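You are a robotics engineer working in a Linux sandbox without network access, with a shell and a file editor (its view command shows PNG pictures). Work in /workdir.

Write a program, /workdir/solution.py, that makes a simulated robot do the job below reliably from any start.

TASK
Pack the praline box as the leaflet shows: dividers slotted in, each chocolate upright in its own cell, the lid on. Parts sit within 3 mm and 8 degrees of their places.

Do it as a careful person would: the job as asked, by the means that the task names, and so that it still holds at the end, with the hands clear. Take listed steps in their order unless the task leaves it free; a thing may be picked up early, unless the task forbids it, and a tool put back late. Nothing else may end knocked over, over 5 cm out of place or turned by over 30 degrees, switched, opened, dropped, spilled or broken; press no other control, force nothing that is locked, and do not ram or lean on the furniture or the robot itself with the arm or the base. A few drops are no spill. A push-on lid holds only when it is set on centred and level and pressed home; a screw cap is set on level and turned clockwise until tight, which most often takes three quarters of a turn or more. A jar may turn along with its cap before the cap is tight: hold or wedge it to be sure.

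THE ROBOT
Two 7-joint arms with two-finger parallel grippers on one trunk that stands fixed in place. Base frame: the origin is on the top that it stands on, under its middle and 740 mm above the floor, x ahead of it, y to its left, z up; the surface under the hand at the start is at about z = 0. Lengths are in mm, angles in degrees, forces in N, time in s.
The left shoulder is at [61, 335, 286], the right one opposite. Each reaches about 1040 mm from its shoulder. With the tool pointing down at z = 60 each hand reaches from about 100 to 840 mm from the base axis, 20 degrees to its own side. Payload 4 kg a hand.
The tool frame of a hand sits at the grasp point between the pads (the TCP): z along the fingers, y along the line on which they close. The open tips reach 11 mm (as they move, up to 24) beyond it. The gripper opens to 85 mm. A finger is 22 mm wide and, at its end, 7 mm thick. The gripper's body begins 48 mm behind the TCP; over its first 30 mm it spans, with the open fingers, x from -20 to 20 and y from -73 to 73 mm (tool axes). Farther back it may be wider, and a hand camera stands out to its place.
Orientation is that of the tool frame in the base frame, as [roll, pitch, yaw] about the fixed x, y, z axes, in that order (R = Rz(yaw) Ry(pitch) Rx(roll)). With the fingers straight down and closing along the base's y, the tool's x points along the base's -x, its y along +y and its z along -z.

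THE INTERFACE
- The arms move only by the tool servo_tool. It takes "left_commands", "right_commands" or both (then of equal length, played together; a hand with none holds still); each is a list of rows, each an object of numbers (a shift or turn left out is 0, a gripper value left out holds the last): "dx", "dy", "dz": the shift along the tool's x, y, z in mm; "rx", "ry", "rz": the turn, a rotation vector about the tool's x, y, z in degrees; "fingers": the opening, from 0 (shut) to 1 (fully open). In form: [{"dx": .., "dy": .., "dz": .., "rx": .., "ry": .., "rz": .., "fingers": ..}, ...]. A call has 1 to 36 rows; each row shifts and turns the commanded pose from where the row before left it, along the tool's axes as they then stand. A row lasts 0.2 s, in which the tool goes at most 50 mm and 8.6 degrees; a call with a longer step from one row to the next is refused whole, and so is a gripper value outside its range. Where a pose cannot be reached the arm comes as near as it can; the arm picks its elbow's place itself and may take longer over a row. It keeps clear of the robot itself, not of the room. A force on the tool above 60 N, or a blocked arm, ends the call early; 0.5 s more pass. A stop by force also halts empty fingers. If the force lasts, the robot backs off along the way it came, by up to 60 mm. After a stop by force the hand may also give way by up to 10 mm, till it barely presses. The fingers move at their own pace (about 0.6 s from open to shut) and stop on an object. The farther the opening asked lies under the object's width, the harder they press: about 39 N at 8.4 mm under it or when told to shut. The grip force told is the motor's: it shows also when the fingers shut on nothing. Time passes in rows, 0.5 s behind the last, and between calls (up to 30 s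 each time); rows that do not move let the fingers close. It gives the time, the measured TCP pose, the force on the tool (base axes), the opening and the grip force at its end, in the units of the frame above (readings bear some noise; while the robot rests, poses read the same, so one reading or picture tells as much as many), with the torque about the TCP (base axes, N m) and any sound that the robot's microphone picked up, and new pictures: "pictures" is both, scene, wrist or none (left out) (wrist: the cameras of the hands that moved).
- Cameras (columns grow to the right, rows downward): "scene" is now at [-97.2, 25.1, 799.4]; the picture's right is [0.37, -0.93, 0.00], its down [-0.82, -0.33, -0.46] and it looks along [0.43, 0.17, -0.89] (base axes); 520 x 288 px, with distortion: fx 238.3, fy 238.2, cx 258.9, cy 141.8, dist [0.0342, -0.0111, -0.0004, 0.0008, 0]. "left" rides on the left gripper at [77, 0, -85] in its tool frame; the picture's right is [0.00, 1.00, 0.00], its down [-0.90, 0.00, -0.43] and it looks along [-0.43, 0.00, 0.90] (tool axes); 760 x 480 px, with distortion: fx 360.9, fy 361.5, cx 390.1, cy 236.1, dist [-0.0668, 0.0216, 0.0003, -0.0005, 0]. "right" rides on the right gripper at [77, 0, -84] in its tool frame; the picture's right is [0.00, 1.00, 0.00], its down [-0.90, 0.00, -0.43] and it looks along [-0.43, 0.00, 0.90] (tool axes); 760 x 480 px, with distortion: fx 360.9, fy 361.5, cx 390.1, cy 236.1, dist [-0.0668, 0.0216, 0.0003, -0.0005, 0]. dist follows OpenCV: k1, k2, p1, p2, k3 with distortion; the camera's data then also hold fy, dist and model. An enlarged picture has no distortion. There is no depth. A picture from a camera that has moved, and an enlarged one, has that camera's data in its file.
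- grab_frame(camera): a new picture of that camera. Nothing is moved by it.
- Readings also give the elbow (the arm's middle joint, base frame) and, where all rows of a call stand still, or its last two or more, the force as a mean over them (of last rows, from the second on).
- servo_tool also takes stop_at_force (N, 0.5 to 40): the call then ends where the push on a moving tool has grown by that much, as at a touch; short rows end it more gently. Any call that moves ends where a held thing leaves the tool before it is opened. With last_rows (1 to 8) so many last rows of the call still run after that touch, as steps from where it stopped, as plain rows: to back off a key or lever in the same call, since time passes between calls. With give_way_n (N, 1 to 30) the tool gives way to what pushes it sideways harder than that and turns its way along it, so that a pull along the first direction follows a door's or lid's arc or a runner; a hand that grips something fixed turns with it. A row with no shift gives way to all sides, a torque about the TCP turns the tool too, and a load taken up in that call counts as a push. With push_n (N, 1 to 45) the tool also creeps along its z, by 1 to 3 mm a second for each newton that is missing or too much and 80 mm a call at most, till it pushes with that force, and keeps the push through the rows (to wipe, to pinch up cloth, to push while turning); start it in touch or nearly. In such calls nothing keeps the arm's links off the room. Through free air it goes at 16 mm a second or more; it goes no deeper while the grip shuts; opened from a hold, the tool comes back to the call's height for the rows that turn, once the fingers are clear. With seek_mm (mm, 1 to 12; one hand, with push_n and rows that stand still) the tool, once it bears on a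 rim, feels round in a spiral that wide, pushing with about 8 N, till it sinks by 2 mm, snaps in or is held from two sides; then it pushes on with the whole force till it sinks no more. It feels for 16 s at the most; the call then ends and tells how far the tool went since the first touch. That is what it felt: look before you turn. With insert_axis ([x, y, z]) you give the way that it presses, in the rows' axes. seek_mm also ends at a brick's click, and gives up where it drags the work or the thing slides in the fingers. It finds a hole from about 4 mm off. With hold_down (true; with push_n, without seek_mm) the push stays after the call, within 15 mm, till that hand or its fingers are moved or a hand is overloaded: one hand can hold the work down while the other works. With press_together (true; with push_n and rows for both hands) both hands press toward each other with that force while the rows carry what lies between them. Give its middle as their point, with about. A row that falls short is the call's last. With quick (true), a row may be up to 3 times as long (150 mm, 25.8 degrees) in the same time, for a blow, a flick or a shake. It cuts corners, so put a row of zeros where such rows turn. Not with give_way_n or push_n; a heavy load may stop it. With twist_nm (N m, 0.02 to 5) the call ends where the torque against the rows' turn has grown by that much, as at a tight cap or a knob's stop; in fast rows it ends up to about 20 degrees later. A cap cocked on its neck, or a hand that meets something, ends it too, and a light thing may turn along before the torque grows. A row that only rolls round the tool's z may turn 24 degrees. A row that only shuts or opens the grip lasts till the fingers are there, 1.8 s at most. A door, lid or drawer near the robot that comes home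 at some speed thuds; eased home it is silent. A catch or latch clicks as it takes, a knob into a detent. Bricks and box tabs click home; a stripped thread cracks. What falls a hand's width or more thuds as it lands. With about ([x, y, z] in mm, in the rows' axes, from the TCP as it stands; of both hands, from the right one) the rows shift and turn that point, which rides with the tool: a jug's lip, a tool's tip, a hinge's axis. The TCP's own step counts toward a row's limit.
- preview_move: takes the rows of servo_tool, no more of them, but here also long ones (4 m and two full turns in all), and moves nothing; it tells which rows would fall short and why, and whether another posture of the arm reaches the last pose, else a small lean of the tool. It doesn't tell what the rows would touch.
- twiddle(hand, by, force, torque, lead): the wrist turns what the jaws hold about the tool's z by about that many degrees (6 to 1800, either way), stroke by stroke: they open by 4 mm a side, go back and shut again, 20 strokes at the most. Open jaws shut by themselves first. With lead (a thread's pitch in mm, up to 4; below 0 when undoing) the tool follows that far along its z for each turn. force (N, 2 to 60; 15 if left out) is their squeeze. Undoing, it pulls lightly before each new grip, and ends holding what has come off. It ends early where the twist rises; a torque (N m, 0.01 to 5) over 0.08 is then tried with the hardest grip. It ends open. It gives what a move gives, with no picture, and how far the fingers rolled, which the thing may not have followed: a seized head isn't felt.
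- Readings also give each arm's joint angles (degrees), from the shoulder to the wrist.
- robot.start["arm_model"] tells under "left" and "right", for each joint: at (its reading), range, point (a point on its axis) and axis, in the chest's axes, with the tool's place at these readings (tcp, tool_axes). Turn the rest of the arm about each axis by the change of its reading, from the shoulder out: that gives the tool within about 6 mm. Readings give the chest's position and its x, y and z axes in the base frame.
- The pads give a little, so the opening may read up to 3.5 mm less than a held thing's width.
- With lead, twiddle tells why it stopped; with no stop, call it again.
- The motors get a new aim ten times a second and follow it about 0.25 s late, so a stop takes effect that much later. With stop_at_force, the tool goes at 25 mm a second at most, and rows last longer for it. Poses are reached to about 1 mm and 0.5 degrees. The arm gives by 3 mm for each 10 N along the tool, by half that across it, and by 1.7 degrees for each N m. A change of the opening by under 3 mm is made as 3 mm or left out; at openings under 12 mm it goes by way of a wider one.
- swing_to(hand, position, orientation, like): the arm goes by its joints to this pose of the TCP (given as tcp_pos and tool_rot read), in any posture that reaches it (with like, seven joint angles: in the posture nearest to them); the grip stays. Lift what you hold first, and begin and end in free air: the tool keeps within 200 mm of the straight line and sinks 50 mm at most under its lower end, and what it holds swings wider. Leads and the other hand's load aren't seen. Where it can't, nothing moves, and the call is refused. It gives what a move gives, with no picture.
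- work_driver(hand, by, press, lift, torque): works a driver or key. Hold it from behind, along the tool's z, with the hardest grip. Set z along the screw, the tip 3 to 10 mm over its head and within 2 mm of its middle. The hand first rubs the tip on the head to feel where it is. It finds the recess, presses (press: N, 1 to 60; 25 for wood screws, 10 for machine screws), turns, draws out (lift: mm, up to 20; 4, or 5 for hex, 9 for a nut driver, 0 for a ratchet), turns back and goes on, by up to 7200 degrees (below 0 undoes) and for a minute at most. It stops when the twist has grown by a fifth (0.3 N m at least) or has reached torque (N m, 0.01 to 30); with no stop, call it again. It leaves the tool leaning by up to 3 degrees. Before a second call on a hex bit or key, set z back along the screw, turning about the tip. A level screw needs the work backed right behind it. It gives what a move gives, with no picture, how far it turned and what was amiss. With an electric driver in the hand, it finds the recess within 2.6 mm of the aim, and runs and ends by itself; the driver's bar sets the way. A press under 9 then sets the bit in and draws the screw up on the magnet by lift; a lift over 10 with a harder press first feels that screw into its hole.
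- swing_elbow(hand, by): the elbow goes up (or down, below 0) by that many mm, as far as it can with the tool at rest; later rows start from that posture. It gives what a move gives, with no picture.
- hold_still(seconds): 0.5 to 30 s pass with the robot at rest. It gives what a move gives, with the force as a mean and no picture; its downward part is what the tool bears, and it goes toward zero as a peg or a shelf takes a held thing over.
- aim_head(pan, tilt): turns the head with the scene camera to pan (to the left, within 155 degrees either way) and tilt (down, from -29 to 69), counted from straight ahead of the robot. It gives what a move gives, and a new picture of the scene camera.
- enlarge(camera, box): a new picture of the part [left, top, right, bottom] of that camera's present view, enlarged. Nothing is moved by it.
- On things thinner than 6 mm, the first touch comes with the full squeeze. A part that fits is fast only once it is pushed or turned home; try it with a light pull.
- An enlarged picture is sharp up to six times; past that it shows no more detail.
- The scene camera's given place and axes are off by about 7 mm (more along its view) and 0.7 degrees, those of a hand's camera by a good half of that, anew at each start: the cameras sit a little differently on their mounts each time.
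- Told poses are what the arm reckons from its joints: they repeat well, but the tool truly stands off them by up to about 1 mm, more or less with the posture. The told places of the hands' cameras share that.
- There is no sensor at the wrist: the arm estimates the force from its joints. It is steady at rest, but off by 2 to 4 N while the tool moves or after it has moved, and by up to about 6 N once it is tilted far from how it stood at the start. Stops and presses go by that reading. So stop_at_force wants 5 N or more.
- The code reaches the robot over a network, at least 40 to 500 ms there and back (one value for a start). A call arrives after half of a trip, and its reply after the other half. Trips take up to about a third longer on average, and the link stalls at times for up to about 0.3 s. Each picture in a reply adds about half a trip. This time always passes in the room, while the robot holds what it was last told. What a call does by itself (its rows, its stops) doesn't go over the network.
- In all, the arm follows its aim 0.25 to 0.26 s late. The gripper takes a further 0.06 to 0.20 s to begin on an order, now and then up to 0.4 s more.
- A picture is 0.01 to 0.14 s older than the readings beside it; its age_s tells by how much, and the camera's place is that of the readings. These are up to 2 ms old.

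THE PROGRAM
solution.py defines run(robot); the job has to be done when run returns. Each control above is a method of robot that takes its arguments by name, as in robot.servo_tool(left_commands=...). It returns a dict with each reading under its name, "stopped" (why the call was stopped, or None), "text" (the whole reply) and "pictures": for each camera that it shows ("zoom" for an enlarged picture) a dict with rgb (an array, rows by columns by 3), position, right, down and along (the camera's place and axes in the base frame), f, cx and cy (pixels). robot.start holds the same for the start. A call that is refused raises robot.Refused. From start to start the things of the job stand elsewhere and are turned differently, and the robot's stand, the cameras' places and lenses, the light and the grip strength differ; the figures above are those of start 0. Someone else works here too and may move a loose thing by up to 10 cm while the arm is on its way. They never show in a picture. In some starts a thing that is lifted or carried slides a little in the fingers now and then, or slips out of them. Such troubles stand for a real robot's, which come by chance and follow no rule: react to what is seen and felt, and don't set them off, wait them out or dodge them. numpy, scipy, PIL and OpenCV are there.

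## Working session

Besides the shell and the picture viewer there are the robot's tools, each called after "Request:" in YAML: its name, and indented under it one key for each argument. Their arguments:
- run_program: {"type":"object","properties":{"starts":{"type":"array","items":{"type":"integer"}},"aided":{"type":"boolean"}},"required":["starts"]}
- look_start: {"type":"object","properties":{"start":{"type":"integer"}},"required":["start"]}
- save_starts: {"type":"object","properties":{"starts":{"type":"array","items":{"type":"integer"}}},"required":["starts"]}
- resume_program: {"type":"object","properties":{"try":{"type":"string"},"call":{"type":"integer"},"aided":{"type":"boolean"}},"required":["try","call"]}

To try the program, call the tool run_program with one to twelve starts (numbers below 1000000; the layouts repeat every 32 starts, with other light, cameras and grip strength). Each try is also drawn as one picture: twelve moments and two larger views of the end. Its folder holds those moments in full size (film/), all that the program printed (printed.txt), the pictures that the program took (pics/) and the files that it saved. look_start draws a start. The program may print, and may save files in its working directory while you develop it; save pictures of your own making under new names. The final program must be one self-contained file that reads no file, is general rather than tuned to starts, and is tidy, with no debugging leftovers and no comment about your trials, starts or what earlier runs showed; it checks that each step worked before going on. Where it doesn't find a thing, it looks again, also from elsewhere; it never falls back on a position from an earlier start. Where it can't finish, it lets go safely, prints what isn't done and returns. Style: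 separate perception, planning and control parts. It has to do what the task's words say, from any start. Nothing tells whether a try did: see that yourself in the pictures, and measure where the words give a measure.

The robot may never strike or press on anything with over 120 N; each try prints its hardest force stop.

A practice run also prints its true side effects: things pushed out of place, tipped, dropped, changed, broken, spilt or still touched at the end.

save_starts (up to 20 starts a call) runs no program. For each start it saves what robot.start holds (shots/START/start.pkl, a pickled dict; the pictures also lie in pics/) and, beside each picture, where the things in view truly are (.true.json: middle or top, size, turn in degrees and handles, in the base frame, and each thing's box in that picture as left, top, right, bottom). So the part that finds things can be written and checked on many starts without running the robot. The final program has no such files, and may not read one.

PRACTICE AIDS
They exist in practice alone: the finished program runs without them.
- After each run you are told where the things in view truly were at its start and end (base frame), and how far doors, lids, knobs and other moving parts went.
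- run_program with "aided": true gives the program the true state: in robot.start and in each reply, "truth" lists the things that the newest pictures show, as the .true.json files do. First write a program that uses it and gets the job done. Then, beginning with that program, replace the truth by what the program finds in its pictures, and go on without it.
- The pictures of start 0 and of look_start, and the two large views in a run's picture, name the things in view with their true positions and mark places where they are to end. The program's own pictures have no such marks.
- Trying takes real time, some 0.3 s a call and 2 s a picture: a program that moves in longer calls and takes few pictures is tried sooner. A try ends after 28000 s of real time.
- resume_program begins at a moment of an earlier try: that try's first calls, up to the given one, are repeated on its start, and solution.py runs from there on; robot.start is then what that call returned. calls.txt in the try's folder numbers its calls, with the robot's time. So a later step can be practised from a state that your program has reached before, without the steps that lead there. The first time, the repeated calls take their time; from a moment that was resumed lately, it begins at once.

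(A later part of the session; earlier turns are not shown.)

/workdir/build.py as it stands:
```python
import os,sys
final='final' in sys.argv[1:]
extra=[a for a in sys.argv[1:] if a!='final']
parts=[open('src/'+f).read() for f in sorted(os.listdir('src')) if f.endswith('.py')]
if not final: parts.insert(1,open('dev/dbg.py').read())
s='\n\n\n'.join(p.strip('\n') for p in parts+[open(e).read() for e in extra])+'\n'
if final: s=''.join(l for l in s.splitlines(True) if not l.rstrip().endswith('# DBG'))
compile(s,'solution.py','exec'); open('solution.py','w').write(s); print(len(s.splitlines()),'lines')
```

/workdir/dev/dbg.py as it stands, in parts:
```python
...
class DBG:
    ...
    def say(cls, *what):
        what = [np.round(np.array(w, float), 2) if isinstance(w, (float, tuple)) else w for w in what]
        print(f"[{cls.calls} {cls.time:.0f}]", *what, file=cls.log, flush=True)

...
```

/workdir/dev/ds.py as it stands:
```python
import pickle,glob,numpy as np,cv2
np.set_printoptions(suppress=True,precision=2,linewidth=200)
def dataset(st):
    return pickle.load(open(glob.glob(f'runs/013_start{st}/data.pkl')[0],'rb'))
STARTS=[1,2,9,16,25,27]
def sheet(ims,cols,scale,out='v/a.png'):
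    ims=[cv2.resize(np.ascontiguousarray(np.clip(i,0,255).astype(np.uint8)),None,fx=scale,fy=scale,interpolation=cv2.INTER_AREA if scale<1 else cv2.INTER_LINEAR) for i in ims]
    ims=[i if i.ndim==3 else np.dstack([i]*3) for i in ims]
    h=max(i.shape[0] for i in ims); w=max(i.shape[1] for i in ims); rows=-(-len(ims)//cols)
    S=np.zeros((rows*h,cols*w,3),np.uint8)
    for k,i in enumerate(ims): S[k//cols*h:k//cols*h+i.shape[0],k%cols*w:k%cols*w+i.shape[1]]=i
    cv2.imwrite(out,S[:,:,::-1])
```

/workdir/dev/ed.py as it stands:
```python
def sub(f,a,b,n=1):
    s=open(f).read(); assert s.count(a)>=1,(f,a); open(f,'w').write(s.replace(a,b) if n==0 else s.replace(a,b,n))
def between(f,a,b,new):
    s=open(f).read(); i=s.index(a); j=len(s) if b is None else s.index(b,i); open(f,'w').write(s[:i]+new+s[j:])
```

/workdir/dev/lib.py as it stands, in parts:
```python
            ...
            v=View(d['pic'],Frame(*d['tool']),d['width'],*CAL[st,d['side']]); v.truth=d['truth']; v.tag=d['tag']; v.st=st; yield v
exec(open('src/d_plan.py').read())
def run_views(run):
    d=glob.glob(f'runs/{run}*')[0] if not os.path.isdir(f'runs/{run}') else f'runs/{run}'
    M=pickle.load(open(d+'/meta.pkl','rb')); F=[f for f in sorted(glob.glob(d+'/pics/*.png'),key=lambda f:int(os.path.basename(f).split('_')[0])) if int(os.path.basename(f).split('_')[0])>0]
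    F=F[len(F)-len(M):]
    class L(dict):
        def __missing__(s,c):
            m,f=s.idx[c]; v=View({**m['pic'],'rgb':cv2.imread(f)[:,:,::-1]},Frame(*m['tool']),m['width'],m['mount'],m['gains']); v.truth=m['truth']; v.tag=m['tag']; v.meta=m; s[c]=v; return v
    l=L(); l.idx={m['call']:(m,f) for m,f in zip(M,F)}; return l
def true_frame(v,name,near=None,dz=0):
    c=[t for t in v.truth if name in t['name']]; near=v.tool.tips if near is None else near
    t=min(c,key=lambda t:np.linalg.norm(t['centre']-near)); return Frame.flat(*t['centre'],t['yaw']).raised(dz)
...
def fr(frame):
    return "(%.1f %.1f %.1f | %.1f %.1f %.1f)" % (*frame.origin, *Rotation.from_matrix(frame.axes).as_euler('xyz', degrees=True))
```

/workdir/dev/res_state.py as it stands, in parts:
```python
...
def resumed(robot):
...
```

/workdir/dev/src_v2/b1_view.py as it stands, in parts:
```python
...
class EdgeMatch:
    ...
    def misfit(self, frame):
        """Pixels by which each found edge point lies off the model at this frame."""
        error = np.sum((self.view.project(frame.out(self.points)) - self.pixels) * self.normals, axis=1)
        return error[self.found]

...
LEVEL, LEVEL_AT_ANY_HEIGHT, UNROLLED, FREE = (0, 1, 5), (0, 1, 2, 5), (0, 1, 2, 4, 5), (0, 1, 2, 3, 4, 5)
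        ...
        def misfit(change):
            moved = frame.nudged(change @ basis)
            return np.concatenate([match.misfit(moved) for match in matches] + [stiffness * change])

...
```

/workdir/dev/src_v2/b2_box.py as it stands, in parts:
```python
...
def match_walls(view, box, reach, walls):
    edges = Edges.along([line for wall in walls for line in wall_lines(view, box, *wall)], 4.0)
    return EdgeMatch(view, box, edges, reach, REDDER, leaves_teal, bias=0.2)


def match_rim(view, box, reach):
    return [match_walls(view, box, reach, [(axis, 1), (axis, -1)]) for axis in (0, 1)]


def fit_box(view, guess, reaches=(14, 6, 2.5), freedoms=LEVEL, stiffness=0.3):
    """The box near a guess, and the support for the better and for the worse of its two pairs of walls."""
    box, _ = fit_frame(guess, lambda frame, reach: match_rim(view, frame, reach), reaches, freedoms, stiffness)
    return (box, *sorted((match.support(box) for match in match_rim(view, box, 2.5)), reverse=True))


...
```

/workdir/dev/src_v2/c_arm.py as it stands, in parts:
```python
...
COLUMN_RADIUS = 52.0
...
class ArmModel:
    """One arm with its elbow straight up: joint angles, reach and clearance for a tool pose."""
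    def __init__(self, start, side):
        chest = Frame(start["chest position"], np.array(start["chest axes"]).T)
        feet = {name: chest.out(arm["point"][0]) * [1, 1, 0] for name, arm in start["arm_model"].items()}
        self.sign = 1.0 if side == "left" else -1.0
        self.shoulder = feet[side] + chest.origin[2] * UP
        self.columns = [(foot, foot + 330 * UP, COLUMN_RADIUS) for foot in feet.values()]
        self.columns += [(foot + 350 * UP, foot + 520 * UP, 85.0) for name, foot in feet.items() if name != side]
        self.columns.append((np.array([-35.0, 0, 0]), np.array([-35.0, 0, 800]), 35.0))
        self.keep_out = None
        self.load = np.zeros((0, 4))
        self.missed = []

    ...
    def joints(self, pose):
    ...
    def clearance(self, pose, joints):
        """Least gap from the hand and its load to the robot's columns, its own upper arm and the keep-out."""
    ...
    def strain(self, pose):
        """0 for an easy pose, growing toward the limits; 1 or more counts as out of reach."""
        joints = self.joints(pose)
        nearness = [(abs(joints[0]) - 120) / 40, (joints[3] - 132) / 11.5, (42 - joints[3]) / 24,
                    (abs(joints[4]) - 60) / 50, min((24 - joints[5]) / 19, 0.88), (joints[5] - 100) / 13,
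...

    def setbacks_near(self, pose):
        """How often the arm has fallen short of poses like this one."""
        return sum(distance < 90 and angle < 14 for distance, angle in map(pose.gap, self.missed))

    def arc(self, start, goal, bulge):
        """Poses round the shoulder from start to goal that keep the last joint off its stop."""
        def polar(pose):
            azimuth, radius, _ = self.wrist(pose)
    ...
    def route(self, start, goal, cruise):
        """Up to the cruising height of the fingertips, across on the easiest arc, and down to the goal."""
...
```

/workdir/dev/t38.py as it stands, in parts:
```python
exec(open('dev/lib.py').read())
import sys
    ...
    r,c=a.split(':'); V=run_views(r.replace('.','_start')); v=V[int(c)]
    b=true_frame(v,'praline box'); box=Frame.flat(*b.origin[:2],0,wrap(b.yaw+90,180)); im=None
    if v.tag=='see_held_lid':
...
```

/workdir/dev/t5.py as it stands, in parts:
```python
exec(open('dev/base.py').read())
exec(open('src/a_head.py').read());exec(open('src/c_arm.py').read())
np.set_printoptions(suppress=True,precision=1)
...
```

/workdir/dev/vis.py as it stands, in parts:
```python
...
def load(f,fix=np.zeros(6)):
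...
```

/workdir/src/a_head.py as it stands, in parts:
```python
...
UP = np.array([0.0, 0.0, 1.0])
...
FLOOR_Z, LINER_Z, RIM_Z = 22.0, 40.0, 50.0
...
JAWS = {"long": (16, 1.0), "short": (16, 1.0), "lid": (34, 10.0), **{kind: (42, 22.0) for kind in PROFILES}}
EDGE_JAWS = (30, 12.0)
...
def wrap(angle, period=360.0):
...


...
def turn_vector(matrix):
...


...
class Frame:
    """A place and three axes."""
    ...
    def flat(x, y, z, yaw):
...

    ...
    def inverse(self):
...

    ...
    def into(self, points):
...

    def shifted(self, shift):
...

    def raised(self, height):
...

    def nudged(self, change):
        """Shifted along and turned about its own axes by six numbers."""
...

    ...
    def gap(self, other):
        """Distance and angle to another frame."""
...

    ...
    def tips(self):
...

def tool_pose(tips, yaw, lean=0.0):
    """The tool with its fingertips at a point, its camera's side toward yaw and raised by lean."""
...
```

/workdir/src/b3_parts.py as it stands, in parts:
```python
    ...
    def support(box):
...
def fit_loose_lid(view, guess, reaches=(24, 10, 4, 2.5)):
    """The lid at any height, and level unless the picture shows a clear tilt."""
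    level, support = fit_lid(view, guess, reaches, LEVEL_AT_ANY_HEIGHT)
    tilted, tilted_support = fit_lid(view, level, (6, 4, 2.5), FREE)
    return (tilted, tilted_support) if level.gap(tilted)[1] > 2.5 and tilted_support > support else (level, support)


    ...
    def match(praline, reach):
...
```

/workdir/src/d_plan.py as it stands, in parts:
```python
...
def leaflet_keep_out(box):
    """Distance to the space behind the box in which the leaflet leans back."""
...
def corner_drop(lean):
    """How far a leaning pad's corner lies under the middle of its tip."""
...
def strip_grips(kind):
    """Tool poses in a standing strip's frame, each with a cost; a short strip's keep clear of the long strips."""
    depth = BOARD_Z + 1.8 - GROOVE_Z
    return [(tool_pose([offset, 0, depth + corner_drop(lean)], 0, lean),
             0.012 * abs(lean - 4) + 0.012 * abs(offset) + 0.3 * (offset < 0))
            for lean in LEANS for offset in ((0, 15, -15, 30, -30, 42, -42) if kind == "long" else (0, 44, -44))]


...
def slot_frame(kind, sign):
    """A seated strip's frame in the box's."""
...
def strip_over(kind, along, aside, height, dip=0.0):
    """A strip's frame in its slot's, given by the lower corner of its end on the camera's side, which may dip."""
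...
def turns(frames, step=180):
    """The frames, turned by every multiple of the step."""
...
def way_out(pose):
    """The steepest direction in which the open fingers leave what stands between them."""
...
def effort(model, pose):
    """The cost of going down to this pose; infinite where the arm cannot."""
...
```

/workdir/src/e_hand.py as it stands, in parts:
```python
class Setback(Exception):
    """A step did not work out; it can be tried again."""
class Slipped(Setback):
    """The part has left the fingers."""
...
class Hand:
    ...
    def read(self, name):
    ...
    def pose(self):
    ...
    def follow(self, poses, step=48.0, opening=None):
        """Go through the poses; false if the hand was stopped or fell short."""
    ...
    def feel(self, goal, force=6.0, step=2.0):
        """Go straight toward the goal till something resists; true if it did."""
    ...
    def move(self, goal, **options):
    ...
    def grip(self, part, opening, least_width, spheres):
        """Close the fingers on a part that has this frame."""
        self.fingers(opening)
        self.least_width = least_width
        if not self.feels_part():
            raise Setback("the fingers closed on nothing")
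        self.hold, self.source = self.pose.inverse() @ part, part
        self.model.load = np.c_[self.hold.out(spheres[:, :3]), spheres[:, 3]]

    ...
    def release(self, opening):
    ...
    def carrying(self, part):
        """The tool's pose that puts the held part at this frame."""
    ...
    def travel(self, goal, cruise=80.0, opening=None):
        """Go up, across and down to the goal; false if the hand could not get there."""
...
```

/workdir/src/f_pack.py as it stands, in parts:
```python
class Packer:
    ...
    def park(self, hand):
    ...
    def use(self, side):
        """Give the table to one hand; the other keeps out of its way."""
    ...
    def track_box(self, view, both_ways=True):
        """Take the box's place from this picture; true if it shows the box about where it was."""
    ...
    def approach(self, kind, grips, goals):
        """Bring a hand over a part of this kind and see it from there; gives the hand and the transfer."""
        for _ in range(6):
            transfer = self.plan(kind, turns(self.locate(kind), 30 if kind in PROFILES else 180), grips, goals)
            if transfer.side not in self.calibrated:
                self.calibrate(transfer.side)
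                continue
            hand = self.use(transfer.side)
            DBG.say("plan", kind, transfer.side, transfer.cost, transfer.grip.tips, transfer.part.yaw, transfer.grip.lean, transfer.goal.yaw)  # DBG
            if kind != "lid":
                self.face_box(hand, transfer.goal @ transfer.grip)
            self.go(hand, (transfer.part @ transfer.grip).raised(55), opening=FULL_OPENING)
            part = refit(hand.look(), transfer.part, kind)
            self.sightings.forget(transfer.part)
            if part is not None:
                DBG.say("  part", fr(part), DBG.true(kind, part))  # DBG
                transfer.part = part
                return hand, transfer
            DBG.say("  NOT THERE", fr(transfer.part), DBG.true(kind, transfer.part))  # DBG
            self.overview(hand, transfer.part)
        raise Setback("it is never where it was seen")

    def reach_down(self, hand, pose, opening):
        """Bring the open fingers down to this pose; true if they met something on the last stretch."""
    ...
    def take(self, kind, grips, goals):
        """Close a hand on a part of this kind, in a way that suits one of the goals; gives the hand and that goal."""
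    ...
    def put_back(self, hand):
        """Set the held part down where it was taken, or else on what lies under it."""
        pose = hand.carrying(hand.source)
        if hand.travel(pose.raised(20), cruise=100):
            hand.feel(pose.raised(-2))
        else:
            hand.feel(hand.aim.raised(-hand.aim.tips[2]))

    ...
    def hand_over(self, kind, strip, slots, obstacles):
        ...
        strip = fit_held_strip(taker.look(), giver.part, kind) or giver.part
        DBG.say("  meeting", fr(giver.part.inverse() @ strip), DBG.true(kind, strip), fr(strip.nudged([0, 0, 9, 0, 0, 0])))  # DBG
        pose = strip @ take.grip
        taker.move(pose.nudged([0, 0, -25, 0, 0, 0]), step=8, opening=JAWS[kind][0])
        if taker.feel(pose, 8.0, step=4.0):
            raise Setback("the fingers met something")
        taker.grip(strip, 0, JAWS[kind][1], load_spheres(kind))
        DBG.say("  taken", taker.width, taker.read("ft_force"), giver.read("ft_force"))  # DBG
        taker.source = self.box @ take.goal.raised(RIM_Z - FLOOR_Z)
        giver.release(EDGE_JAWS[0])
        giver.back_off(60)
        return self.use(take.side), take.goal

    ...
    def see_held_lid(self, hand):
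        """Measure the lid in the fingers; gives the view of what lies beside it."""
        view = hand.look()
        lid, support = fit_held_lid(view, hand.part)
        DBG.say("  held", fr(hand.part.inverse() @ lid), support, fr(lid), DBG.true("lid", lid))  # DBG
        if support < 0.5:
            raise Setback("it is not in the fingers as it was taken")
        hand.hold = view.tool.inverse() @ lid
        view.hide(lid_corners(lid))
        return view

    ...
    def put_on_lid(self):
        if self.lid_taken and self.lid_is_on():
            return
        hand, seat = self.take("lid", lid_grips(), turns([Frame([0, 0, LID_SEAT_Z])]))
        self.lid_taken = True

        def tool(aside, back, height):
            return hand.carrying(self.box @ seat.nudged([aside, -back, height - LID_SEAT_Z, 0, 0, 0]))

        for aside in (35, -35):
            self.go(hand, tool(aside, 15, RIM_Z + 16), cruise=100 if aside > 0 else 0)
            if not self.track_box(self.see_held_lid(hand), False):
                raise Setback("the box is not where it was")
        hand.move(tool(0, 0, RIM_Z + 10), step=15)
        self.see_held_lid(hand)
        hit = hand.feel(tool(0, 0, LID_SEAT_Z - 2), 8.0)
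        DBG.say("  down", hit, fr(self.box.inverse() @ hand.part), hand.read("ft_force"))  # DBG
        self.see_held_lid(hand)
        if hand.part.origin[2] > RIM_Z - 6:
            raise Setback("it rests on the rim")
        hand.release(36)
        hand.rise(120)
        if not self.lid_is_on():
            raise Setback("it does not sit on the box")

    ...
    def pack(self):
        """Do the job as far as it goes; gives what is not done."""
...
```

View /workdir/v/a.png

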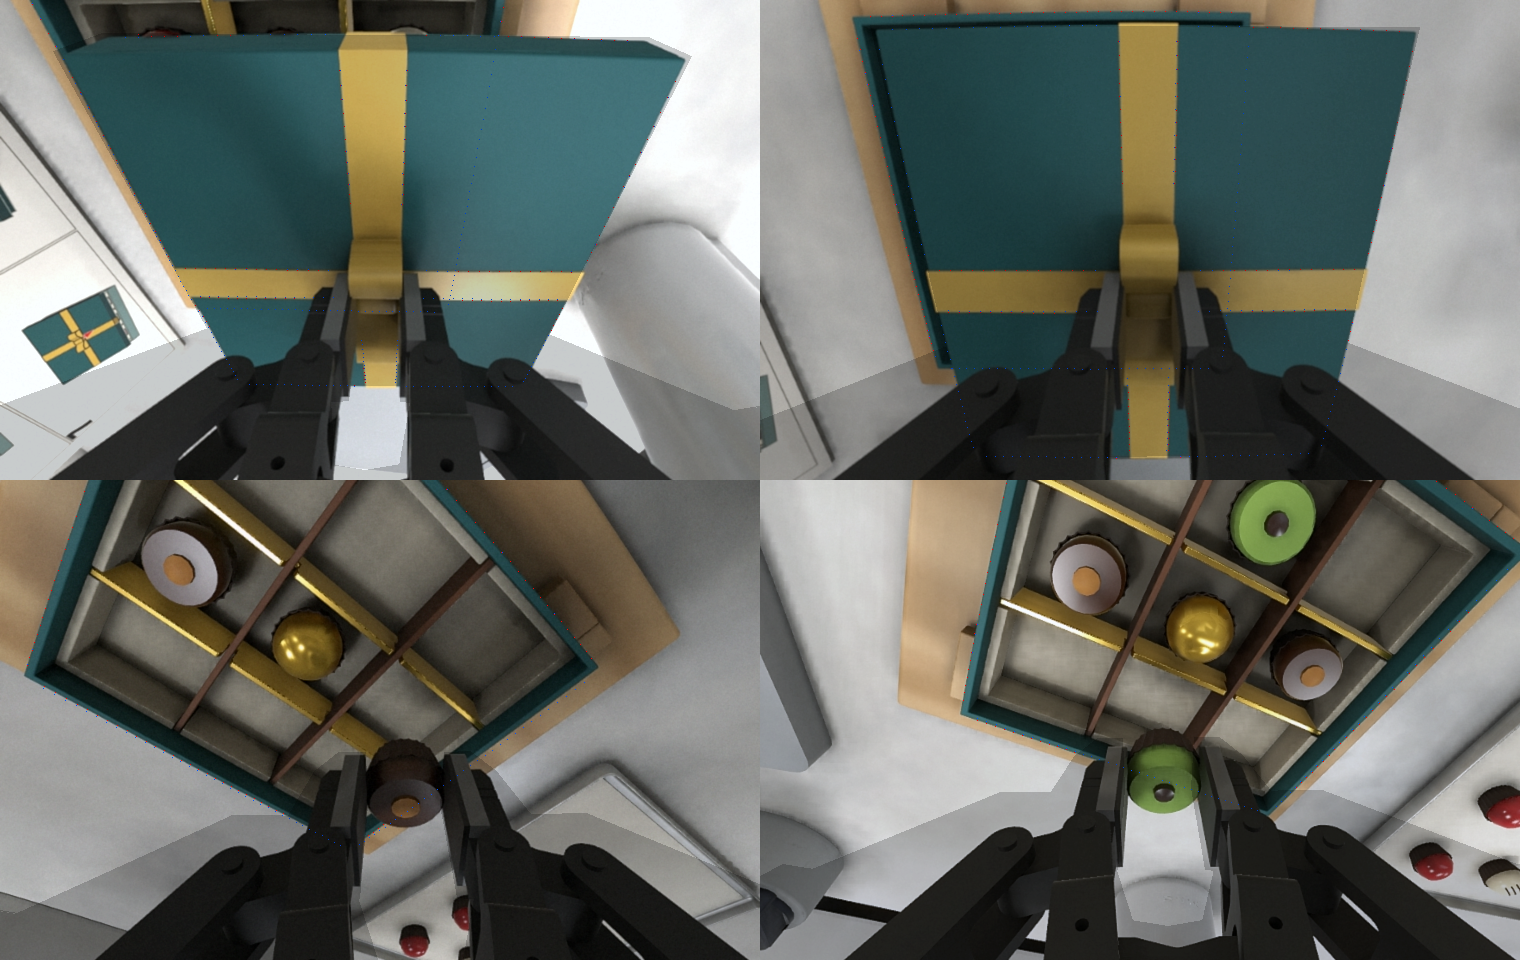

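```bash
cd /workdir && cat > dev/t39.py <<'E'
exec(open('dev/lib.py').read())
import sys
for a in sys.argv[1:]:
    r,c=a.split(':'); V=run_views(r.replace('.','_start')); v=V[int(c)]
    b=true_frame(v,'praline box'); box=Frame.flat(*b.origin[:2],0,wrap(b.yaw+90,180)); box,g,w=fit_box(v,box); print(a,fr(box),v.meta['mount'].round(2))
    for ax in (0,1):
        for s in (1,-1):
            m=match_walls(v,box,6,[(ax,s)]); e=m.misfit(box); print('  ',ax,s,m.visible.sum(),m.found.sum(),np.round(np.percentile(e,[10,50,90]),1) if len(e) else '')
    b2,g,w=fit_box(v,box,freedoms=LEVEL_AT_ANY_HEIGHT); print('  any height',fr(b2),g,w)
E
python3 dev/t39.py 026.159:205 026.144:256; grep calib runs/026_start1{59,44}/log.txt; grep -h '  box' runs/026*/log.txt | awk '{print $11}' | sort -n | awk '{a[NR]=$1} END{print NR, a[int(NR*.02)],a[int(NR*.05)],a[int(NR*.1)],a[int(NR*.25)],a[int(NR*.5)]}'
```

```text
026.159:205 (326.5 -213.7 0.0 | 0.0 0.0 -0.0) [-5.02  0.37  3.68 -0.24  0.    0.18]
   0 1 20 20 [-0.1  0.1  0.3]
   0 -1 28 28 [1.7 1.8 1.9]
   1 1 19 19 [-0.1  0.   0.2]
   1 -1 26 17 [2.7 3.7 4.1]
  any height (326.5 -213.0 -1.2 | 0.0 0.0 0.2) 1.0 0.7777777777777778
026.144:256 (326.4 -217.5 0.0 | 0.0 0.0 0.1) [-4.22  3.04 -5.27 -0.43  0.07  0.16]
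   0 1 10 10 [-0.2 -0.1  0. ]
   0 -1 20 12 [-1.4 -1.4 -1.3]
   1 1 22 22 [-0.3 -0.2  0. ]
   1 -1 30 30 [-2.6 -1.9 -1.4]
  any height (326.2 -217.7 0.8 | 0.0 0.0 0.0) 1.0 0.7096774193548387
runs/026_start159/log.txt:[32 50] calib right 6 [-5.02  0.37  3.68 -0.24  0.    0.18] (326.7 -212.9 0.0 | 0.0 0.0 0.2) 0.95
runs/026_start159/log.txt:[464 670] calib left 6 [ 6.34 -2.55  1.58 -0.66  0.25 -0.45] (325.9 -213.6 0.0 | 0.0 0.0 -0.0) 0.99
runs/026_start144/log.txt:[32 64] calib right 6 [-4.22  3.04 -5.27 -0.43  0.07  0.16] (324.4 -217.2 0.0 | 0.0 0.0 -0.1) 0.99
runs/026_start144/log.txt:[489 916] calib left 6 [-0.61  3.94  0.17  0.55 -0.06 -0.01] (327.5 -217.0 0.0 | 0.0 0.0 0.1) 1.0
1072 0.42 0.72 0.92 0.98 1.0
```

```bash
cd /workdir && cat dev/t13.py | head -30; cat > dev/t40.py <<'E'
exec(open('dev/lib.py').read())
S=pickle.load(open('runs/026_start138/start.pkl','rb'))
box=Frame.flat(325,-16,0,0)
for side in ('left','right'):
    m=ArmModel(S,side); m.keep_out=leaflet_keep_out(box)
    for part in turns([Frame.flat(163,325,13,78)]):
        for grip,c in strip_grips('long'):
            p=part@grip
            if m.strain(p)<1.6:
                j=m.joints(p)
                print(side,round(part.yaw),grip.tips[0].round(),round(grip.lean),'%.2f %.2f'%(m.strain(p),m.strain(p.raised(50))),j.round(),round(m.clearance(p,j)),[round(effort(m,box@g@grip),2) for g in turns([slot_frame('long',-1)])])
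E
python3 dev/t40.py
```

```text
exec(open('dev/lib.py').read())
import time,collections
L=pickle.load(open('dev/lay.pkl','rb')); t0=time.time()
BOX={st:(325,y) for y,ss in {185:(0,12,17,19,26,29,30),-215:(2,5,6,9,11,15,16,21,25,31),35:(4,18),-15:(7,8,10,14,22,24),85:(13,23,28),135:(27,)}.items() for st in ss}; BOX.update({1:(275,235),3:(275,235),20:(275,235)})
import sys
for st in map(int,sys.argv[1:]) if sys.argv[1:] else range(32):
    S=pickle.load(open(f'shots/{st}/start.pkl','rb')); T=L[st]
    models={s:ArmModel(S,s) for s in('left','right')}
    box=Frame.flat(*BOX[st],0,0)
    for m in models.values(): m.keep_out=leaflet_keep_out(box)
    out=[]
    lid=next(t for t in T if 'lid' in t['name']); lf=Frame.flat(*lid['centre'],lid['yaw']+90)
    T=[t for t in T if 'strip' not in t['name']]+[dict(name=n,centre=lf.out([d,0,0]).round(),yaw=lid['yaw']) for n,d in (('long',-202),('long',-169),('short',-136),('short',-103))]
    for t in T:
        k=[k for k in('lid','long','short',*PROFILES) if k in t['name']]
        if not k: continue
        k=k[0]
        if k=='lid': jobs=[(turns([Frame.flat(*t['centre'][:2],20,t['yaw']+90)]),lid_grips(),turns([Frame([0,0,34])]))]
        elif k in STRIP_LENGTH: jobs=[(turns([Frame.flat(*t['centre'][:2],13,t['yaw'])]),strip_grips(k),turns([slot_frame(k,s)])) for s in(1,-1)]
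        else: jobs=[(turns([Frame([*t['centre'][:2],4])],30),praline_grips(),cell_goals(c)) for c in CELLS if CELLS[c]==k]
        for parts,grips,goals in jobs:
            tr=plan_transfer(models,dict(left=0,right=0),parts,grips,goals,box)
            if tr is None: out.append(f'{k}{t["centre"][:2]} NONE')
            elif tr.cost>0.6: out.append(f'{k[:4]}{tr.side[0]} c{tr.cost:.2f} o{tr.grip.tips[0]:.0f} l{tr.grip.lean:.0f}')
    print(st,box.origin[:2],len(T),*sorted(set(out)),sep=' | ')
print(time.time()-t0,[(c,[round(g.yaw) for g in cell_goals(c)]) for c in ((0,0),(0,1),(1,0),(1,1),(1,-1))])
left 78 -15.0 40 1.58 2.21 [ 76.  43.   0. 146.  32.  32. 172.] -2 [np.float64(0.48), inf]
left -102 15.0 40 1.55 2.18 [ -53.   43.    0.  146.  -31.   32. -173.] 0 [np.float64(0.51), inf]
right 78 -42.0 20 1.13 1.13 [82. 46.  0. 93.  4. 21. -7.] -1 [np.float64(0.13), np.float64(0.29)]
right 78 -30.0 25 1.53 1.53 [ 82.  46.   0.  97.   8.  12. -12.] -5 [np.float64(0.48), np.float64(0.36)]
right 78 -42.0 25 0.67 0.67 [82. 45.  0. 99.  0. 11. -4.] 4 [np.float64(0.48), np.float64(0.37)]
right 78 -30.0 30 1.02 1.02 [ 82.  45.   0. 102.   0.   3.  -4.] 0 [np.float64(0.89), np.float64(0.43)]
right 78 -42.0 30 0.77 0.71 [ 82.  45.   0. 105.   0.   2.  -4.] 7 [inf, np.float64(0.43)]
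right 78 -30.0 35 0.68 0.77 [ 83.  46.   0. 108.   0.   8.  -4.] 4 [inf, np.float64(0.47)]
right 78 -42.0 35 0.55 0.77 [ 83.  45.   0. 110.   0.  10.  -4.] 12 [inf, np.float64(0.47)]
right -102 42.0 -20 1.51 1.64 [ 82.  46.   0.  93.   4.  21. 173.] -1 [0.0, np.float64(0.13)]
```

```bash
cd /workdir && python3 dev/mkres.py 026_start138 70 >/dev/null && cat > dev/x19.py <<'E'
def preview(hand, poses):
    rows, here = [], hand.aim
    for there in poses:
        rows.append(dict(zip(("dx", "dy", "dz", "rx", "ry", "rz"), map(float, [*here.into(there.origin), *turn_vector(here.axes.T @ there.axes)])))); here = there
    return hand.link.robot.preview_move(**{f"{hand.side}_commands": rows})["text"], len(rows)


def run(robot):
    p = resumed(robot)
    for side in ("right", "left"):
        hand = p.use(side)
        if side == "left":
            hand.travel(tool_pose([300, 450, 120], 20, 10))
        for part in turns([Frame.flat(163, 325, 13, 78)]):
            away = (1 if side == "left" else -1) * np.sign(part.axes[1, 0])
            for offset in (0, 30, 44):
                for lean in (15, 20, 25, 30, 35, 40):
                    g = part @ tool_pose([offset * away, 0, 8.8 + corner_drop(lean)], 0, -away * lean)
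                    if side == "right" and offset == 0 or side == "left" and lean < 30: continue
                    near = g.shifted([120, 0, 25])
                    poses = hand.model.route(hand.aim, near, 0)[1:]
                    poses = poses[len(poses) % 2::2][:-1] + [near, g.raised(25), g, g.raised(25), g.raised(55)]
                    try:
                        text, n = preview(hand, poses[-36:])
                    except Exception as e:
                        text, n = repr(e), 0
                    DBG.say(side, round(part.yaw), offset * away, -away * lean, hand.model.joints(g).round(), n, text[:330].replace("\n", " "))
E
python3 build.py dev/res_state.py dev/x19.py
```

```text
2009 lines
```

Request:
resume_program:
  try: "026_start138"
  call: 70
  aided: true

```text
start 138: the program ran to its end; ended at 169 s after 47 calls; force stops 0; side effects: none; picture: runs/027_start138/film.png
truly, at the start (base frame, mm): long divider strip middle [163.0, 325.0, 22.0], turned -102.0 degrees; long divider strip middle [196.0, 319.0, 22.0], turned -102.0 degrees; short divider strip middle [228.0, 312.0, 22.0], turned -102.0 degrees; short divider strip middle [260.0, 306.0, 22.0], turned -102.0 degrees; ribboned lid middle [361.0, 285.0, 38.0], turned -102.0 degrees; cherry bonbon middle [279.0, -285.0, 16.0], turned -82.0 degrees; pistachio praline middle [303.0, -443.0, 16.0], turned -42.0 degrees; white truffle middle [291.0, -364.0, 16.0], turned -2.0 degrees; hazelnut praline middle [370.0, -352.0, 16.0], turned 38.0 degrees; foil bonbon middle [382.0, -432.0, 16.0], turned 78.0 degrees; hazelnut praline middle [358.0, -273.0, 16.0], turned 118.0 degrees; white truffle middle [222.0, -375.0, 16.0], turned 158.0 degrees; pistachio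 praline middle [233.0, -454.0, 16.0], turned -162.0 degrees; cherry bonbon middle [210.0, -295.0, 16.0], turned -122.0 degrees; praline leaflet middle [603.0, -101.0, 133.0], turned -92.0 degrees; praline tray middle [311.0, -361.0, 6.0], turned -82.0 degrees
truly, at the end (base frame, mm): long divider strip middle [163.0, 325.0, 22.0], turned -102.0 degrees; long divider strip middle [347.0, -16.0, 31.0], turned 90.0 degrees; short divider strip middle [228.0, 312.0, 22.0], turned -102.0 degrees; short divider strip middle [260.0, 306.0, 22.0], turned -102.0 degrees; ribboned lid middle [361.0, 285.0, 38.0], turned -102.0 degrees; cherry bonbon middle [279.0, -285.0, 16.0], turned -82.0 degrees; pistachio praline middle [303.0, -443.0, 16.0], turned -42.0 degrees; white truffle middle [291.0, -364.0, 16.0], turned -2.0 degrees; hazelnut praline middle [370.0, -352.0, 16.0], turned 38.0 degrees; foil bonbon middle [382.0, -432.0, 16.0], turned 78.0 degrees; hazelnut praline middle [358.0, -273.0, 16.0], turned 118.0 degrees; white truffle middle [222.0, -375.0, 16.0], turned 158.0 degrees; pistachio praline middle [233.0, -454.0, 16.0], turned -162.0 degrees; cherry bonbon middle [210.0, -295.0, 16.0], turned -122.0 degrees; divider board middle [294.0, 299.0, 10.0], turned -102.0 degrees
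```

```bash
cd /workdir && sed -E 's/^\[[0-9 ]*\] //; s/Nothing (has )?(was )?moved\.?//' runs/027_start138/log.txt | cut -c1-260
```

```text
right 78 -30.0 15.0 [82. 49.  0. 84.  2. 32. -5.] 16 right hand would fall short: row 13, 14, 15, 16 (row 13: the arm would meet the robot's body; short by 28.0 mm and 0.0 degrees; no clear posture reaches the last pose from here; it does with the tool turned 
right 78 -30.0 20.0 [82. 47.  0. 91.  4. 22. -7.] 16 right hand would fall short: row 13, 14, 15, 16 (row 13: the arm would meet the robot's body; short by 25.0 mm and 0.0 degrees; no clear posture reaches the last pose from here; it does with the tool turned 
right 78 -30.0 25.0 [ 82.  46.   0.  97.   8.  12. -12.] 16 right hand would fall short: row 13, 14, 15, 16 (row 13: the arm would meet the robot's body; short by 21.0 mm and 0.0 degrees; no clear posture reaches the last pose from here; it does with the tool 
right 78 -30.0 30.0 [ 82.  45.   0. 102.   0.   3.  -4.] 16 right hand would fall short: row 13, 14, 15, 16 (row 13: the arm would meet the robot's body; short by 18.0 mm and 0.0 degrees; no clear posture reaches the last pose from here; it does with the tool 
right 78 -30.0 35.0 [ 83.  46.   0. 108.   0.   8.  -4.] 16 right hand would fall short: row 13, 14, 15, 16 (row 13: the arm would meet the robot's body; short by 11.0 mm and 0.0 degrees; no clear posture reaches the last pose from here; it does with the tool 
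right 78 -30.0 40.0 [  83.   46.    0.  112.  170.   19. -174.] 16 right hand would fall short: row 13, 14, 15, 16 (row 13: the arm would meet the robot's body; short by 4.0 mm and 0.0 degrees; no clear posture reaches the last pose from here; it does with the
right 78 -44.0 15.0 [82. 48.  0. 87.  2. 30. -5.] 16 right hand would fall short: row 13, 14, 15, 16 (row 13: the arm would meet the robot's body; short by 19.0 mm and 0.0 degrees; no clear posture reaches the last pose from here; it does with the tool turned 
right 78 -44.0 20.0 [82. 46.  0. 94.  4. 20. -7.] 16 right hand would fall short: row 13, 14, 15, 16 (row 13: the arm would meet the robot's body; short by 13.0 mm and 0.0 degrees; no clear posture reaches the last pose from here; it does with the tool turned 
right 78 -44.0 25.0 [ 82.  45.   0. 100.   0.  11.  -4.] 16 right hand would fall short: row 13, 14, 15, 16 (row 13: the arm would meet the robot's body; short by 4.0 mm and 0.0 degrees; no clear posture reaches the last pose from here; it does with the tool t
right 78 -44.0 30.0 [ 82.  44.   0. 105.   0.   2.  -4.] 16 every row is in reach
right 78 -44.0 35.0 [ 83.  45.   0. 110.   0.  10.  -4.] 16 every row is in reach
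right 78 -44.0 40.0 [  83.   46.    0.  115.  171.   21. -175.] 16 every row is in reach
right -102 30.0 -15.0 [ 82.  49.   0.  84.   2.  32. 175.] 7 right hand would fall short: row 4, 5, 6, 7 (row 4: the arm would meet the robot's body; short by 28.0 mm and 0.0 degrees; no clear posture reaches the last pose from here; it does with the tool turn
right -102 30.0 -20.0 [ 82.  47.   0.  91.   4.  22. 173.] 8 right hand would fall short: row 5, 6, 7, 8 (row 5: the arm would meet the robot's body; short by 25.0 mm and 0.0 degrees; no clear posture reaches the last pose from here; it does with the tool turn
right -102 30.0 -25.0 [ 82.  46.   0.  97.   8.  12. 168.] 8 right hand would fall short: row 5, 6, 7, 8 (row 5: the arm would meet the robot's body; short by 21.0 mm and 0.0 degrees; no clear posture reaches the last pose from here; it does with the tool turn
right -102 30.0 -30.0 [ 82.  45.   0. 102.   0.   3. 176.] 8 right hand would fall short: row 5, 6, 7, 8 (row 5: the arm would meet the robot's body; short by 18.0 mm and 0.0 degrees; no clear posture reaches the last pose from here; it does with the tool turn
right -102 30.0 -35.0 [ 83.  46.   0. 108.   0.   8. 176.] 9 right hand would fall short: row 6, 7, 8, 9 (row 6: the arm would meet the robot's body; short by 10.0 mm and 0.0 degrees; no clear posture reaches the last pose from here; it does with the tool turn
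right -102 30.0 -40.0 [ 83.  46.   0. 112. 170.  19.   6.] 9 right hand would fall short: row 6, 7, 8, 9 (row 6: the arm would meet the robot's body; short by 4.0 mm and 0.0 degrees; no clear posture reaches the last pose from here; it does with the tool turne
right -102 44.0 -15.0 [ 82.  48.   0.  87.   2.  30. 175.] 7 right hand would fall short: row 4, 5, 6, 7 (row 4: the arm would meet the robot's body; short by 20.0 mm and 0.0 degrees; no clear posture reaches the last pose from here; it does with the tool turn
right -102 44.0 -20.0 [ 82.  46.   0.  94.   4.  20. 173.] 8 right hand would fall short: row 5, 6, 7, 8 (row 5: the arm would meet the robot's body; short by 14.0 mm and 0.0 degrees; no clear posture reaches the last pose from here; it does with the tool turn
right -102 44.0 -25.0 [ 82.  45.   0. 100.   0.  11. 176.] 8 right hand would fall short: row 5, 6, 7, 8 (row 5: the arm would meet the robot's body; short by 5.0 mm and 0.0 degrees; no clear posture reaches the last pose from here; it does with the tool turne
right -102 44.0 -30.0 [ 82.  44.   0. 105.   0.   2. 176.] 8 every row is in reach
right -102 44.0 -35.0 [ 83.  45.   0. 110.   0.  10. 176.] 9 every row is in reach
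right -102 44.0 -40.0 [ 83.  46.   0. 115. 171.  21.   5.] 9 every row is in reach
lag right [3.24 0.25] []
lag right [2.93 0.36] []
left 78 0.0 -30.0 [-49.  36.   0. 151. -36.  24.   8.] 9 left hand would fall short: row 6, 7, 8, 9 (row 6: joint 4 at its end (1 is at the shoulder); short by 35.0 mm and 0.0 degrees; no clear posture reaches the last pose from here; it does with the tool tur
left 78 0.0 -35.0 [-52.  39.   0. 147. -31.  30.   6.] 9 left hand would fall short: row 6, 7, 8, 9 (row 6: the arm would meet the robot's body; short by 14.0 mm and 0.0 degrees; no clear posture reaches the last pose from here; it does with the tool turned by
left 78 0.0 -40.0 [-54.  42.   0. 143. -27.  35.   4.] 10 left hand would fall short: row 7, 8, 9, 10 (row 7: the arm would meet the robot's body; short by 9.0 mm and 0.0 degrees; no clear posture reaches the last pose from here; it does with the tool turned b
left 78 30.0 -30.0 [-52.  35.   0. 146. -27.  29.   1.] 9 every row is in reach
left 78 30.0 -35.0 [-55.  39.   0. 142. -24.  34.   1.] 9 every row is in reach
left 78 30.0 -40.0 [-57.  42.   0. 138. -22.  39.   0.] 10 every row is in reach
left 78 44.0 -30.0 [-54.  35.   0. 144. -23.  31.  -1.] 9 every row is in reach
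left 78 44.0 -35.0 [-56.  39.   0. 140. -21.  36.  -1.] 9 every row is in reach
left 78 44.0 -40.0 [-58.  42.   0. 136. -20.  42.  -1.] 10 every row is in reach
left -102 -0.0 30.0 [ -49.   36.    0.  151.  -36.   24. -172.] 13 left hand would fall short: row 10, 11, 12, 13 (row 10: joint 4 at its end (1 is at the shoulder); short by 29.0 mm and 0.0 degrees; no clear posture reaches the last pose from here; it does wi
left -102 -0.0 35.0 [ -52.   39.    0.  147.  -31.   30. -174.] 13 left hand would fall short: row 10, 11, 12, 13 (row 10: the arm would meet the robot's body; short by 14.0 mm and 0.0 degrees; no clear posture reaches the last pose from here; it does with the
left -102 -0.0 40.0 [ -54.   42.    0.  143.  -27.   35. -176.] 13 left hand would fall short: row 10, 11, 12, 13 (row 10: the arm would meet the robot's body; short by 9.0 mm and 0.0 degrees; no clear posture reaches the last pose from here; it does with the 
left -102 -30.0 30.0 [ -52.   35.    0.  146.  -27.   29. -179.] 13 every row is in reach
left -102 -30.0 35.0 [ -55.   39.    0.  142.  -24.   34. -179.] 13 every row is in reach
left -102 -30.0 40.0 [ -57.   42.    0.  138.  -22.   39. -180.] 13 every row is in reach
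left -102 -44.0 30.0 [-54.  35.   0. 144. -23.  31. 179.] 13 every row is in reach
left -102 -44.0 35.0 [-56.  39.   0. 140. -21.  36. 179.] 13 every row is in reach
left -102 -44.0 40.0 [-58.  42.   0. 136. -20.  42. 179.] 13 every row is in reach
```

```bash
cd /workdir && cat > /tmp/e.py <<'E'
exec(open('dev/ed.py').read())
f='src/c_arm.py'
sub(f,'self.columns = [(foot, foot + 330 * UP, COLUMN_RADIUS) for foot in feet.values()]','self.columns = [(foot, foot + 330 * UP, COLUMN_RADIUS + 8) for foot in feet.values()]')
between(f,'    def setbacks_near','    def arc','''    def setbacks_near(self, pose):
        """A cost for being like poses that have not worked out, whatever their height."""
        gaps = [pose.gap(other.raised(pose.origin[2] - other.origin[2])) for other in self.missed]
        return sum(np.exp(-(distance / 20) ** 2 - (angle / 6) ** 2) + 0.5 * (distance < 90 and angle < 14)
                   for distance, angle in gaps)

''')
sub('src/d_plan.py','(0, 15, -15, 30, -30, 42, -42)','(0, 15, -15, 30, -30, 40, -40, 49, -49)')
sub('src/b2_box.py','''    return (box, *sorted((match.support(box) for match in match_rim(view, box, 2.5)), reverse=True))''','''    tolerance = max(1.2, 0.7 * view.focal[0] / (view.camera.origin[2] - RIM_Z))
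    return (box, *sorted((match.support(box, tolerance) for match in match_rim(view, box, 2 * tolerance)), reverse=True))''')
f='src/f_pack.py'
sub(f,'''            if kind != "lid":
''','''            if kind != "lid" or np.linalg.norm(self.box.into(transfer.part.origin)) > 190:
''')
sub(f,'''            if not self.track_box(self.see_held_lid(hand), False):
                raise Setback("the box is not where it was")
''','''            self.track_box(self.see_held_lid(hand), False)
''')
sub(f,'''        if support < 0.5:
            raise Setback("it is not in the fingers''','''        if support < 0.3:
            raise Setback("it is not in the fingers''')
sub(f,'''        pose = hand.carrying(hand.source)
        if hand.travel(pose.raised(20), cruise=100):
            hand.feel(pose.raised(-2))
''','''        if hand.travel(hand.source.raised(20), cruise=100):
            hand.feel(hand.source.raised(-2))
''')
sub(f,'taker.source = self.box @ take.goal.raised(RIM_Z - FLOOR_Z)','taker.source = taker.carrying(self.box @ take.goal.raised(RIM_Z - FLOOR_Z))')
sub('src/e_hand.py','self.hold, self.source = self.pose.inverse() @ part, part','self.hold, self.source = self.pose.inverse() @ part, self.aim')
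sub('dev/t13.py','parts,grips,goals,box)','parts,grips,goals,box,lambda a,b:0)')
E
python3 /tmp/e.py; sed -n 1,22p runs/026_start145/log.txt | cut -c1-200; grep -B5 -A3 SETBACK runs/026_start140/log.txt | cut -c1-200; python3 dev/t13.py | cut -c1-220
```

```text
[6 21] squeeze 21.0 21.0
[15 36] lag right [1.89 0.14] []
[37 69] calib left 6 [-1.93  2.33  6.9  -0.07 -0.14 -0.01] (324.7 185.0 0.0 | 0.0 0.0 0.0) 1.0
[37 69] plan long left 0.32 [ 0.    0.   12.56] 99.75 -20.0 -90.0
[39 74]   box (0.4 0.2 0.0 | 0.0 0.0 -0.1) 1.0 0.94 TRUE 325 185 34 y-90 t0
[41 82] lag left [1.65 0.38] []
[43 83]   part (222.0 475.5 13.0 | 0.0 0.0 99.6) TRUE 222 478 22 y-80 t0
[44 85] lag left [1.75 0.36] []
[46 89] SETBACK long divider the fingers met something
[60 118] lag right [1.9 0.3] []
[67 126] calib right 6 [-1.7   2.31  2.08 -0.87  0.04 -0.02] (324.5 185.3 0.0 | 0.0 0.0 -0.1) 0.99
[67 126] plan long right 0.27 [ 0.    0.   13.45] 99.93 25.0 90.0
[70 131]   box (0.2 0.2 0.0 | 0.0 0.0 -0.0) 1.0 1.0 TRUE 325 185 34 y-90 t0
[71 134] lag right [1.87 0.4 ] []
[73 135]   part (189.2 472.7 13.0 | 0.0 0.0 99.6) TRUE 190 472 22 y-80 t0
[74 136] lag right [1.54 0.2 ] []
[77 141]   grip 2.4 20.1 (-10.4 0.5 35.1 | 179.9 -25.0 0.2) [3.  1.3 2.2]
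[79 144] SLIP [295.36 309.46  85.49] 0.0 20.0 stopped in row 7 (right hand): the held thing left the tool; the commanded pose is now the measured one 11
[79 144] SETBACK long divider it slipped out of the fingers
[87 152]   box (-0.3 -0.2 0.0 | 0.0 0.0 0.0) 0.97 0.88 TRUE 325 185 34 y-90 t0
[87 152]   box (0.2 0.5 0.0 | 0.0 0.0 0.0) 1.0 0.97 TRUE 325 185 34 y-90 t0
[87 152] END long TRUE 255 382 29 y-83 t1 TRUE 325 185 34 y-90 t0
[216 422]   box (0.1 0.2 0.0 | 0.0 0.0 0.1) 1.0 1.0 TRUE 326 183 34 y-90 t0
[216 422] CELL pistachio [-1.  0.] [2.09 2.6 ] 1.0 pistachio left 60.0 14.0 TRUE [2.4 3.  0. ] t0
[216 422] plan white left 0.28 [0. 0. 7.] -150.0 0.0 42.0
[218 425]   box (-0.0 -0.2 0.0 | 0.0 0.0 -0.1) 0.98 0.97 TRUE 326 183 34 y-90 t0
[220 432]   part (228.6 -90.5 4.0 | 0.0 0.0 -150.0) TRUE 228 -91 16 y-12 t0
[223 438] SETBACK white praline the fingers closed on nothing
[228 446] plan white left 0.28 [0. 0. 7.] -150.0 0.0 42.0
[230 451]   box (0.1 -0.1 0.0 | 0.0 0.0 0.0) 1.0 0.98 TRUE 326 183 34 y-90 t0
[232 457]   part (158.8 -88.1 4.0 | 0.0 0.0 -150.0) TRUE 158 -89 16 y148 t0
0 | [325. 185.] | 17
1 | [275. 235.] | 16
2 | [ 325. -215.] | 16
3 | [275. 235.] | 16
4 | [325.  35.] | 16 | longr c0.78 o40 l-20
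5 | [ 325. -215.] | 16 | cherr c0.82 o0 l-15
6 | [ 325. -215.] | 16
7 | [325. -15.] | 16 | longr c0.76 o30 l-20
8 | [325. -15.] | 16
9 | [ 325. -215.] | 16 | cherl c0.77 o0 l30
10 | [325. -15.] | 16 | longr c0.61 o0 l-5 | longr c2.21 o-40 l35 | longr c2.43 o-40 l35
11 | [ 325. -215.] | 16
12 | [325. 185.] | 19
13 | [325.  85.] | 16
14 | [325. -15.] | 16
15 | [ 325. -215.] | 16 | cherl c0.72 o0 l30
16 | [ 325. -215.] | 16
17 | [325. 185.] | 17
18 | [325.  35.] | 16
19 | [325. 185.] | 18 | longl c0.88 o30 l-20
20 | [275. 235.] | 19
21 | [ 325. -215.] | 16
22 | [325. -15.] | 16
23 | [325.  85.] | 16
24 | [325. -15.] | 16 | longr c0.70 o0 l25 | longr c0.87 o0 l20
25 | [ 325. -215.] | 16 | cherl c0.72 o0 l30
26 | [325. 185.] | 17
27 | [325. 135.] | 16
28 | [325.  85.] | 16
29 | [325. 185.] | 18
30 | [325. 185.] | 17
31 | [ 325. -215.] | 16 | cherl c1.06 o0 l25 | cherr c0.98 o0 l-20
95.83328485488892 [((0, 0), [0, 180, 25, -155, 42, -138, 65, -115, 90, -90, 115, -65, 138, -42, 155, -25]), ((0, 1), [42, -138, 65, -115, 90, -90, 115, -65, 138, -42]), ((1, 0), [0, 180, 25, -155, 42, -138, 138, -42, 155
```

```bash
cd /workdir && sed -n 45,49p runs/026_start145/calls.txt | cut -c1-300; python3 - <<'E'
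import pickle
M=pickle.load(open('runs/026_start140/meta.pkl','rb'))
for m in M:
    if 218<=m['call']<=232: print(m['call'],[(t['centre'],t['tilt']) for t in m['truth'] if 'white' in t['name']])
E
```

```text
45 86.2 s servo_tool
46 88.6 s servo_tool
47 89.7 s servo_tool
48 90.7 s servo_tool
49 93.1 s servo_tool
218 [([228.0, -91.0, 16.0], 0), ([158.0, -89.0, 16.0], 0)]
220 [([228.0, -91.0, 16.0], 0), ([158.0, -89.0, 16.0], 0)]
228 [([199.0, -33.0, 16.0], 0), ([158.0, -89.0, 16.0], 0)]
230 [([199.0, -33.0, 16.0], 0), ([158.0, -89.0, 16.0], 0)]
232 [([199.0, -33.0, 16.0], 0), ([158.0, -89.0, 16.0], 0)]
```

```bash
cd /workdir && cat > /tmp/e.py <<'E'
exec(open('dev/ed.py').read())
f='src/f_pack.py'
between(f,'    def reach_down','        tight = hand.opening_for','''    def reach_down(self, hand, pose, opening, slack):
        """Bring the open fingers down to this pose, or to just over what they touch within the slack."""
        way = way_out(pose)
        if not hand.follow([pose.shifted(45 * way), pose.shifted(25 * way)], step=10, opening=opening):
            raise Setback("the hand could not get down to it")
        if hand.feel(pose, 8.0, step=4.0):
            DBG.say("  touch", fr(pose.inverse() @ hand.pose), hand.read("ft_force"))  # DBG
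            if hand.pose.gap(pose)[0] > slack:
                hand.model.missed.append(pose)
                raise Setback("the fingers met something")
            hand.move(hand.pose.shifted(0.7 * way))

    def close_on(self, hand, kind, transfer):
        wide, least = JAWS[kind]
        self.reach_down(hand, transfer.part @ transfer.grip, wide, 4.0)
''')
between(f,'        if self.reach_down(giver','        giver.grip(','''        self.reach_down(giver, pose, EDGE_JAWS[0], 7.0)
''')
E
python3 /tmp/e.py; cat > dev/x20.py <<'E'
class Dropper(Packer):
    def insert_strip(self, hand, kind, slot):
        key = (kind, len(self.seated))
        if key not in self.dropped and self.rng.random() < 0.7:
            self.dropped.add(key)
            hand.move(hand.aim.raised(14), step=7)
            how = self.rng.choice(["route", "route", "route", "over", "in"])
            route = hand.model.route(hand.aim, hand.carrying(self.box @ slot @ strip_over(kind, -12, 10, 64)), 85)
            hand.follow(route[:self.rng.integers(1, len(route))] if how == "route" else route)
            if how == "in":
                hand.move(hand.carrying(self.box @ slot @ strip_over(kind, self.rng.choice([0, 3]), self.rng.choice([2, -3, 4]), 52)), step=8)
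            elif self.rng.random() < 0.7:
                hand.move(hand.aim.nudged([0, 0, 0, self.rng.choice([-20, 20]), 0, 0]))
            DBG.say("FALL", kind, how, fr(hand.part))
            hand.release(30)
            raise Slipped("test drop")
        self.dropped.add(key)
        super().insert_strip(hand, kind, slot)

    def fill_cell(self, cell):
        pass

    def centre_praline(self, cell):
        pass

    def see_held_lid(self, hand):
        if "lid" not in self.dropped:
            self.dropped.add("lid")
            if self.rng.random() < 0.6:
                route = hand.model.route(hand.aim, hand.source.raised(60), 100)
                hand.follow(route[:self.rng.integers(1, len(route))])
            DBG.say("FALL lid", fr(hand.part))
            hand.release(40)
            raise Slipped("test drop")
        return super().see_held_lid(hand)


def run(robot):
    p = Dropper(robot)
    p.dropped = set()
    p.rng = np.random.default_rng(int(abs(robot.start["left_tcp_pos"][0] * 1000 + robot.start["right_tcp_pos"][1] * 77)))
    print("undone", p.pack())
    p.park(p.hands[p.working])
E
python3 build.py dev/x20.py
```

```text
2003 lines
```

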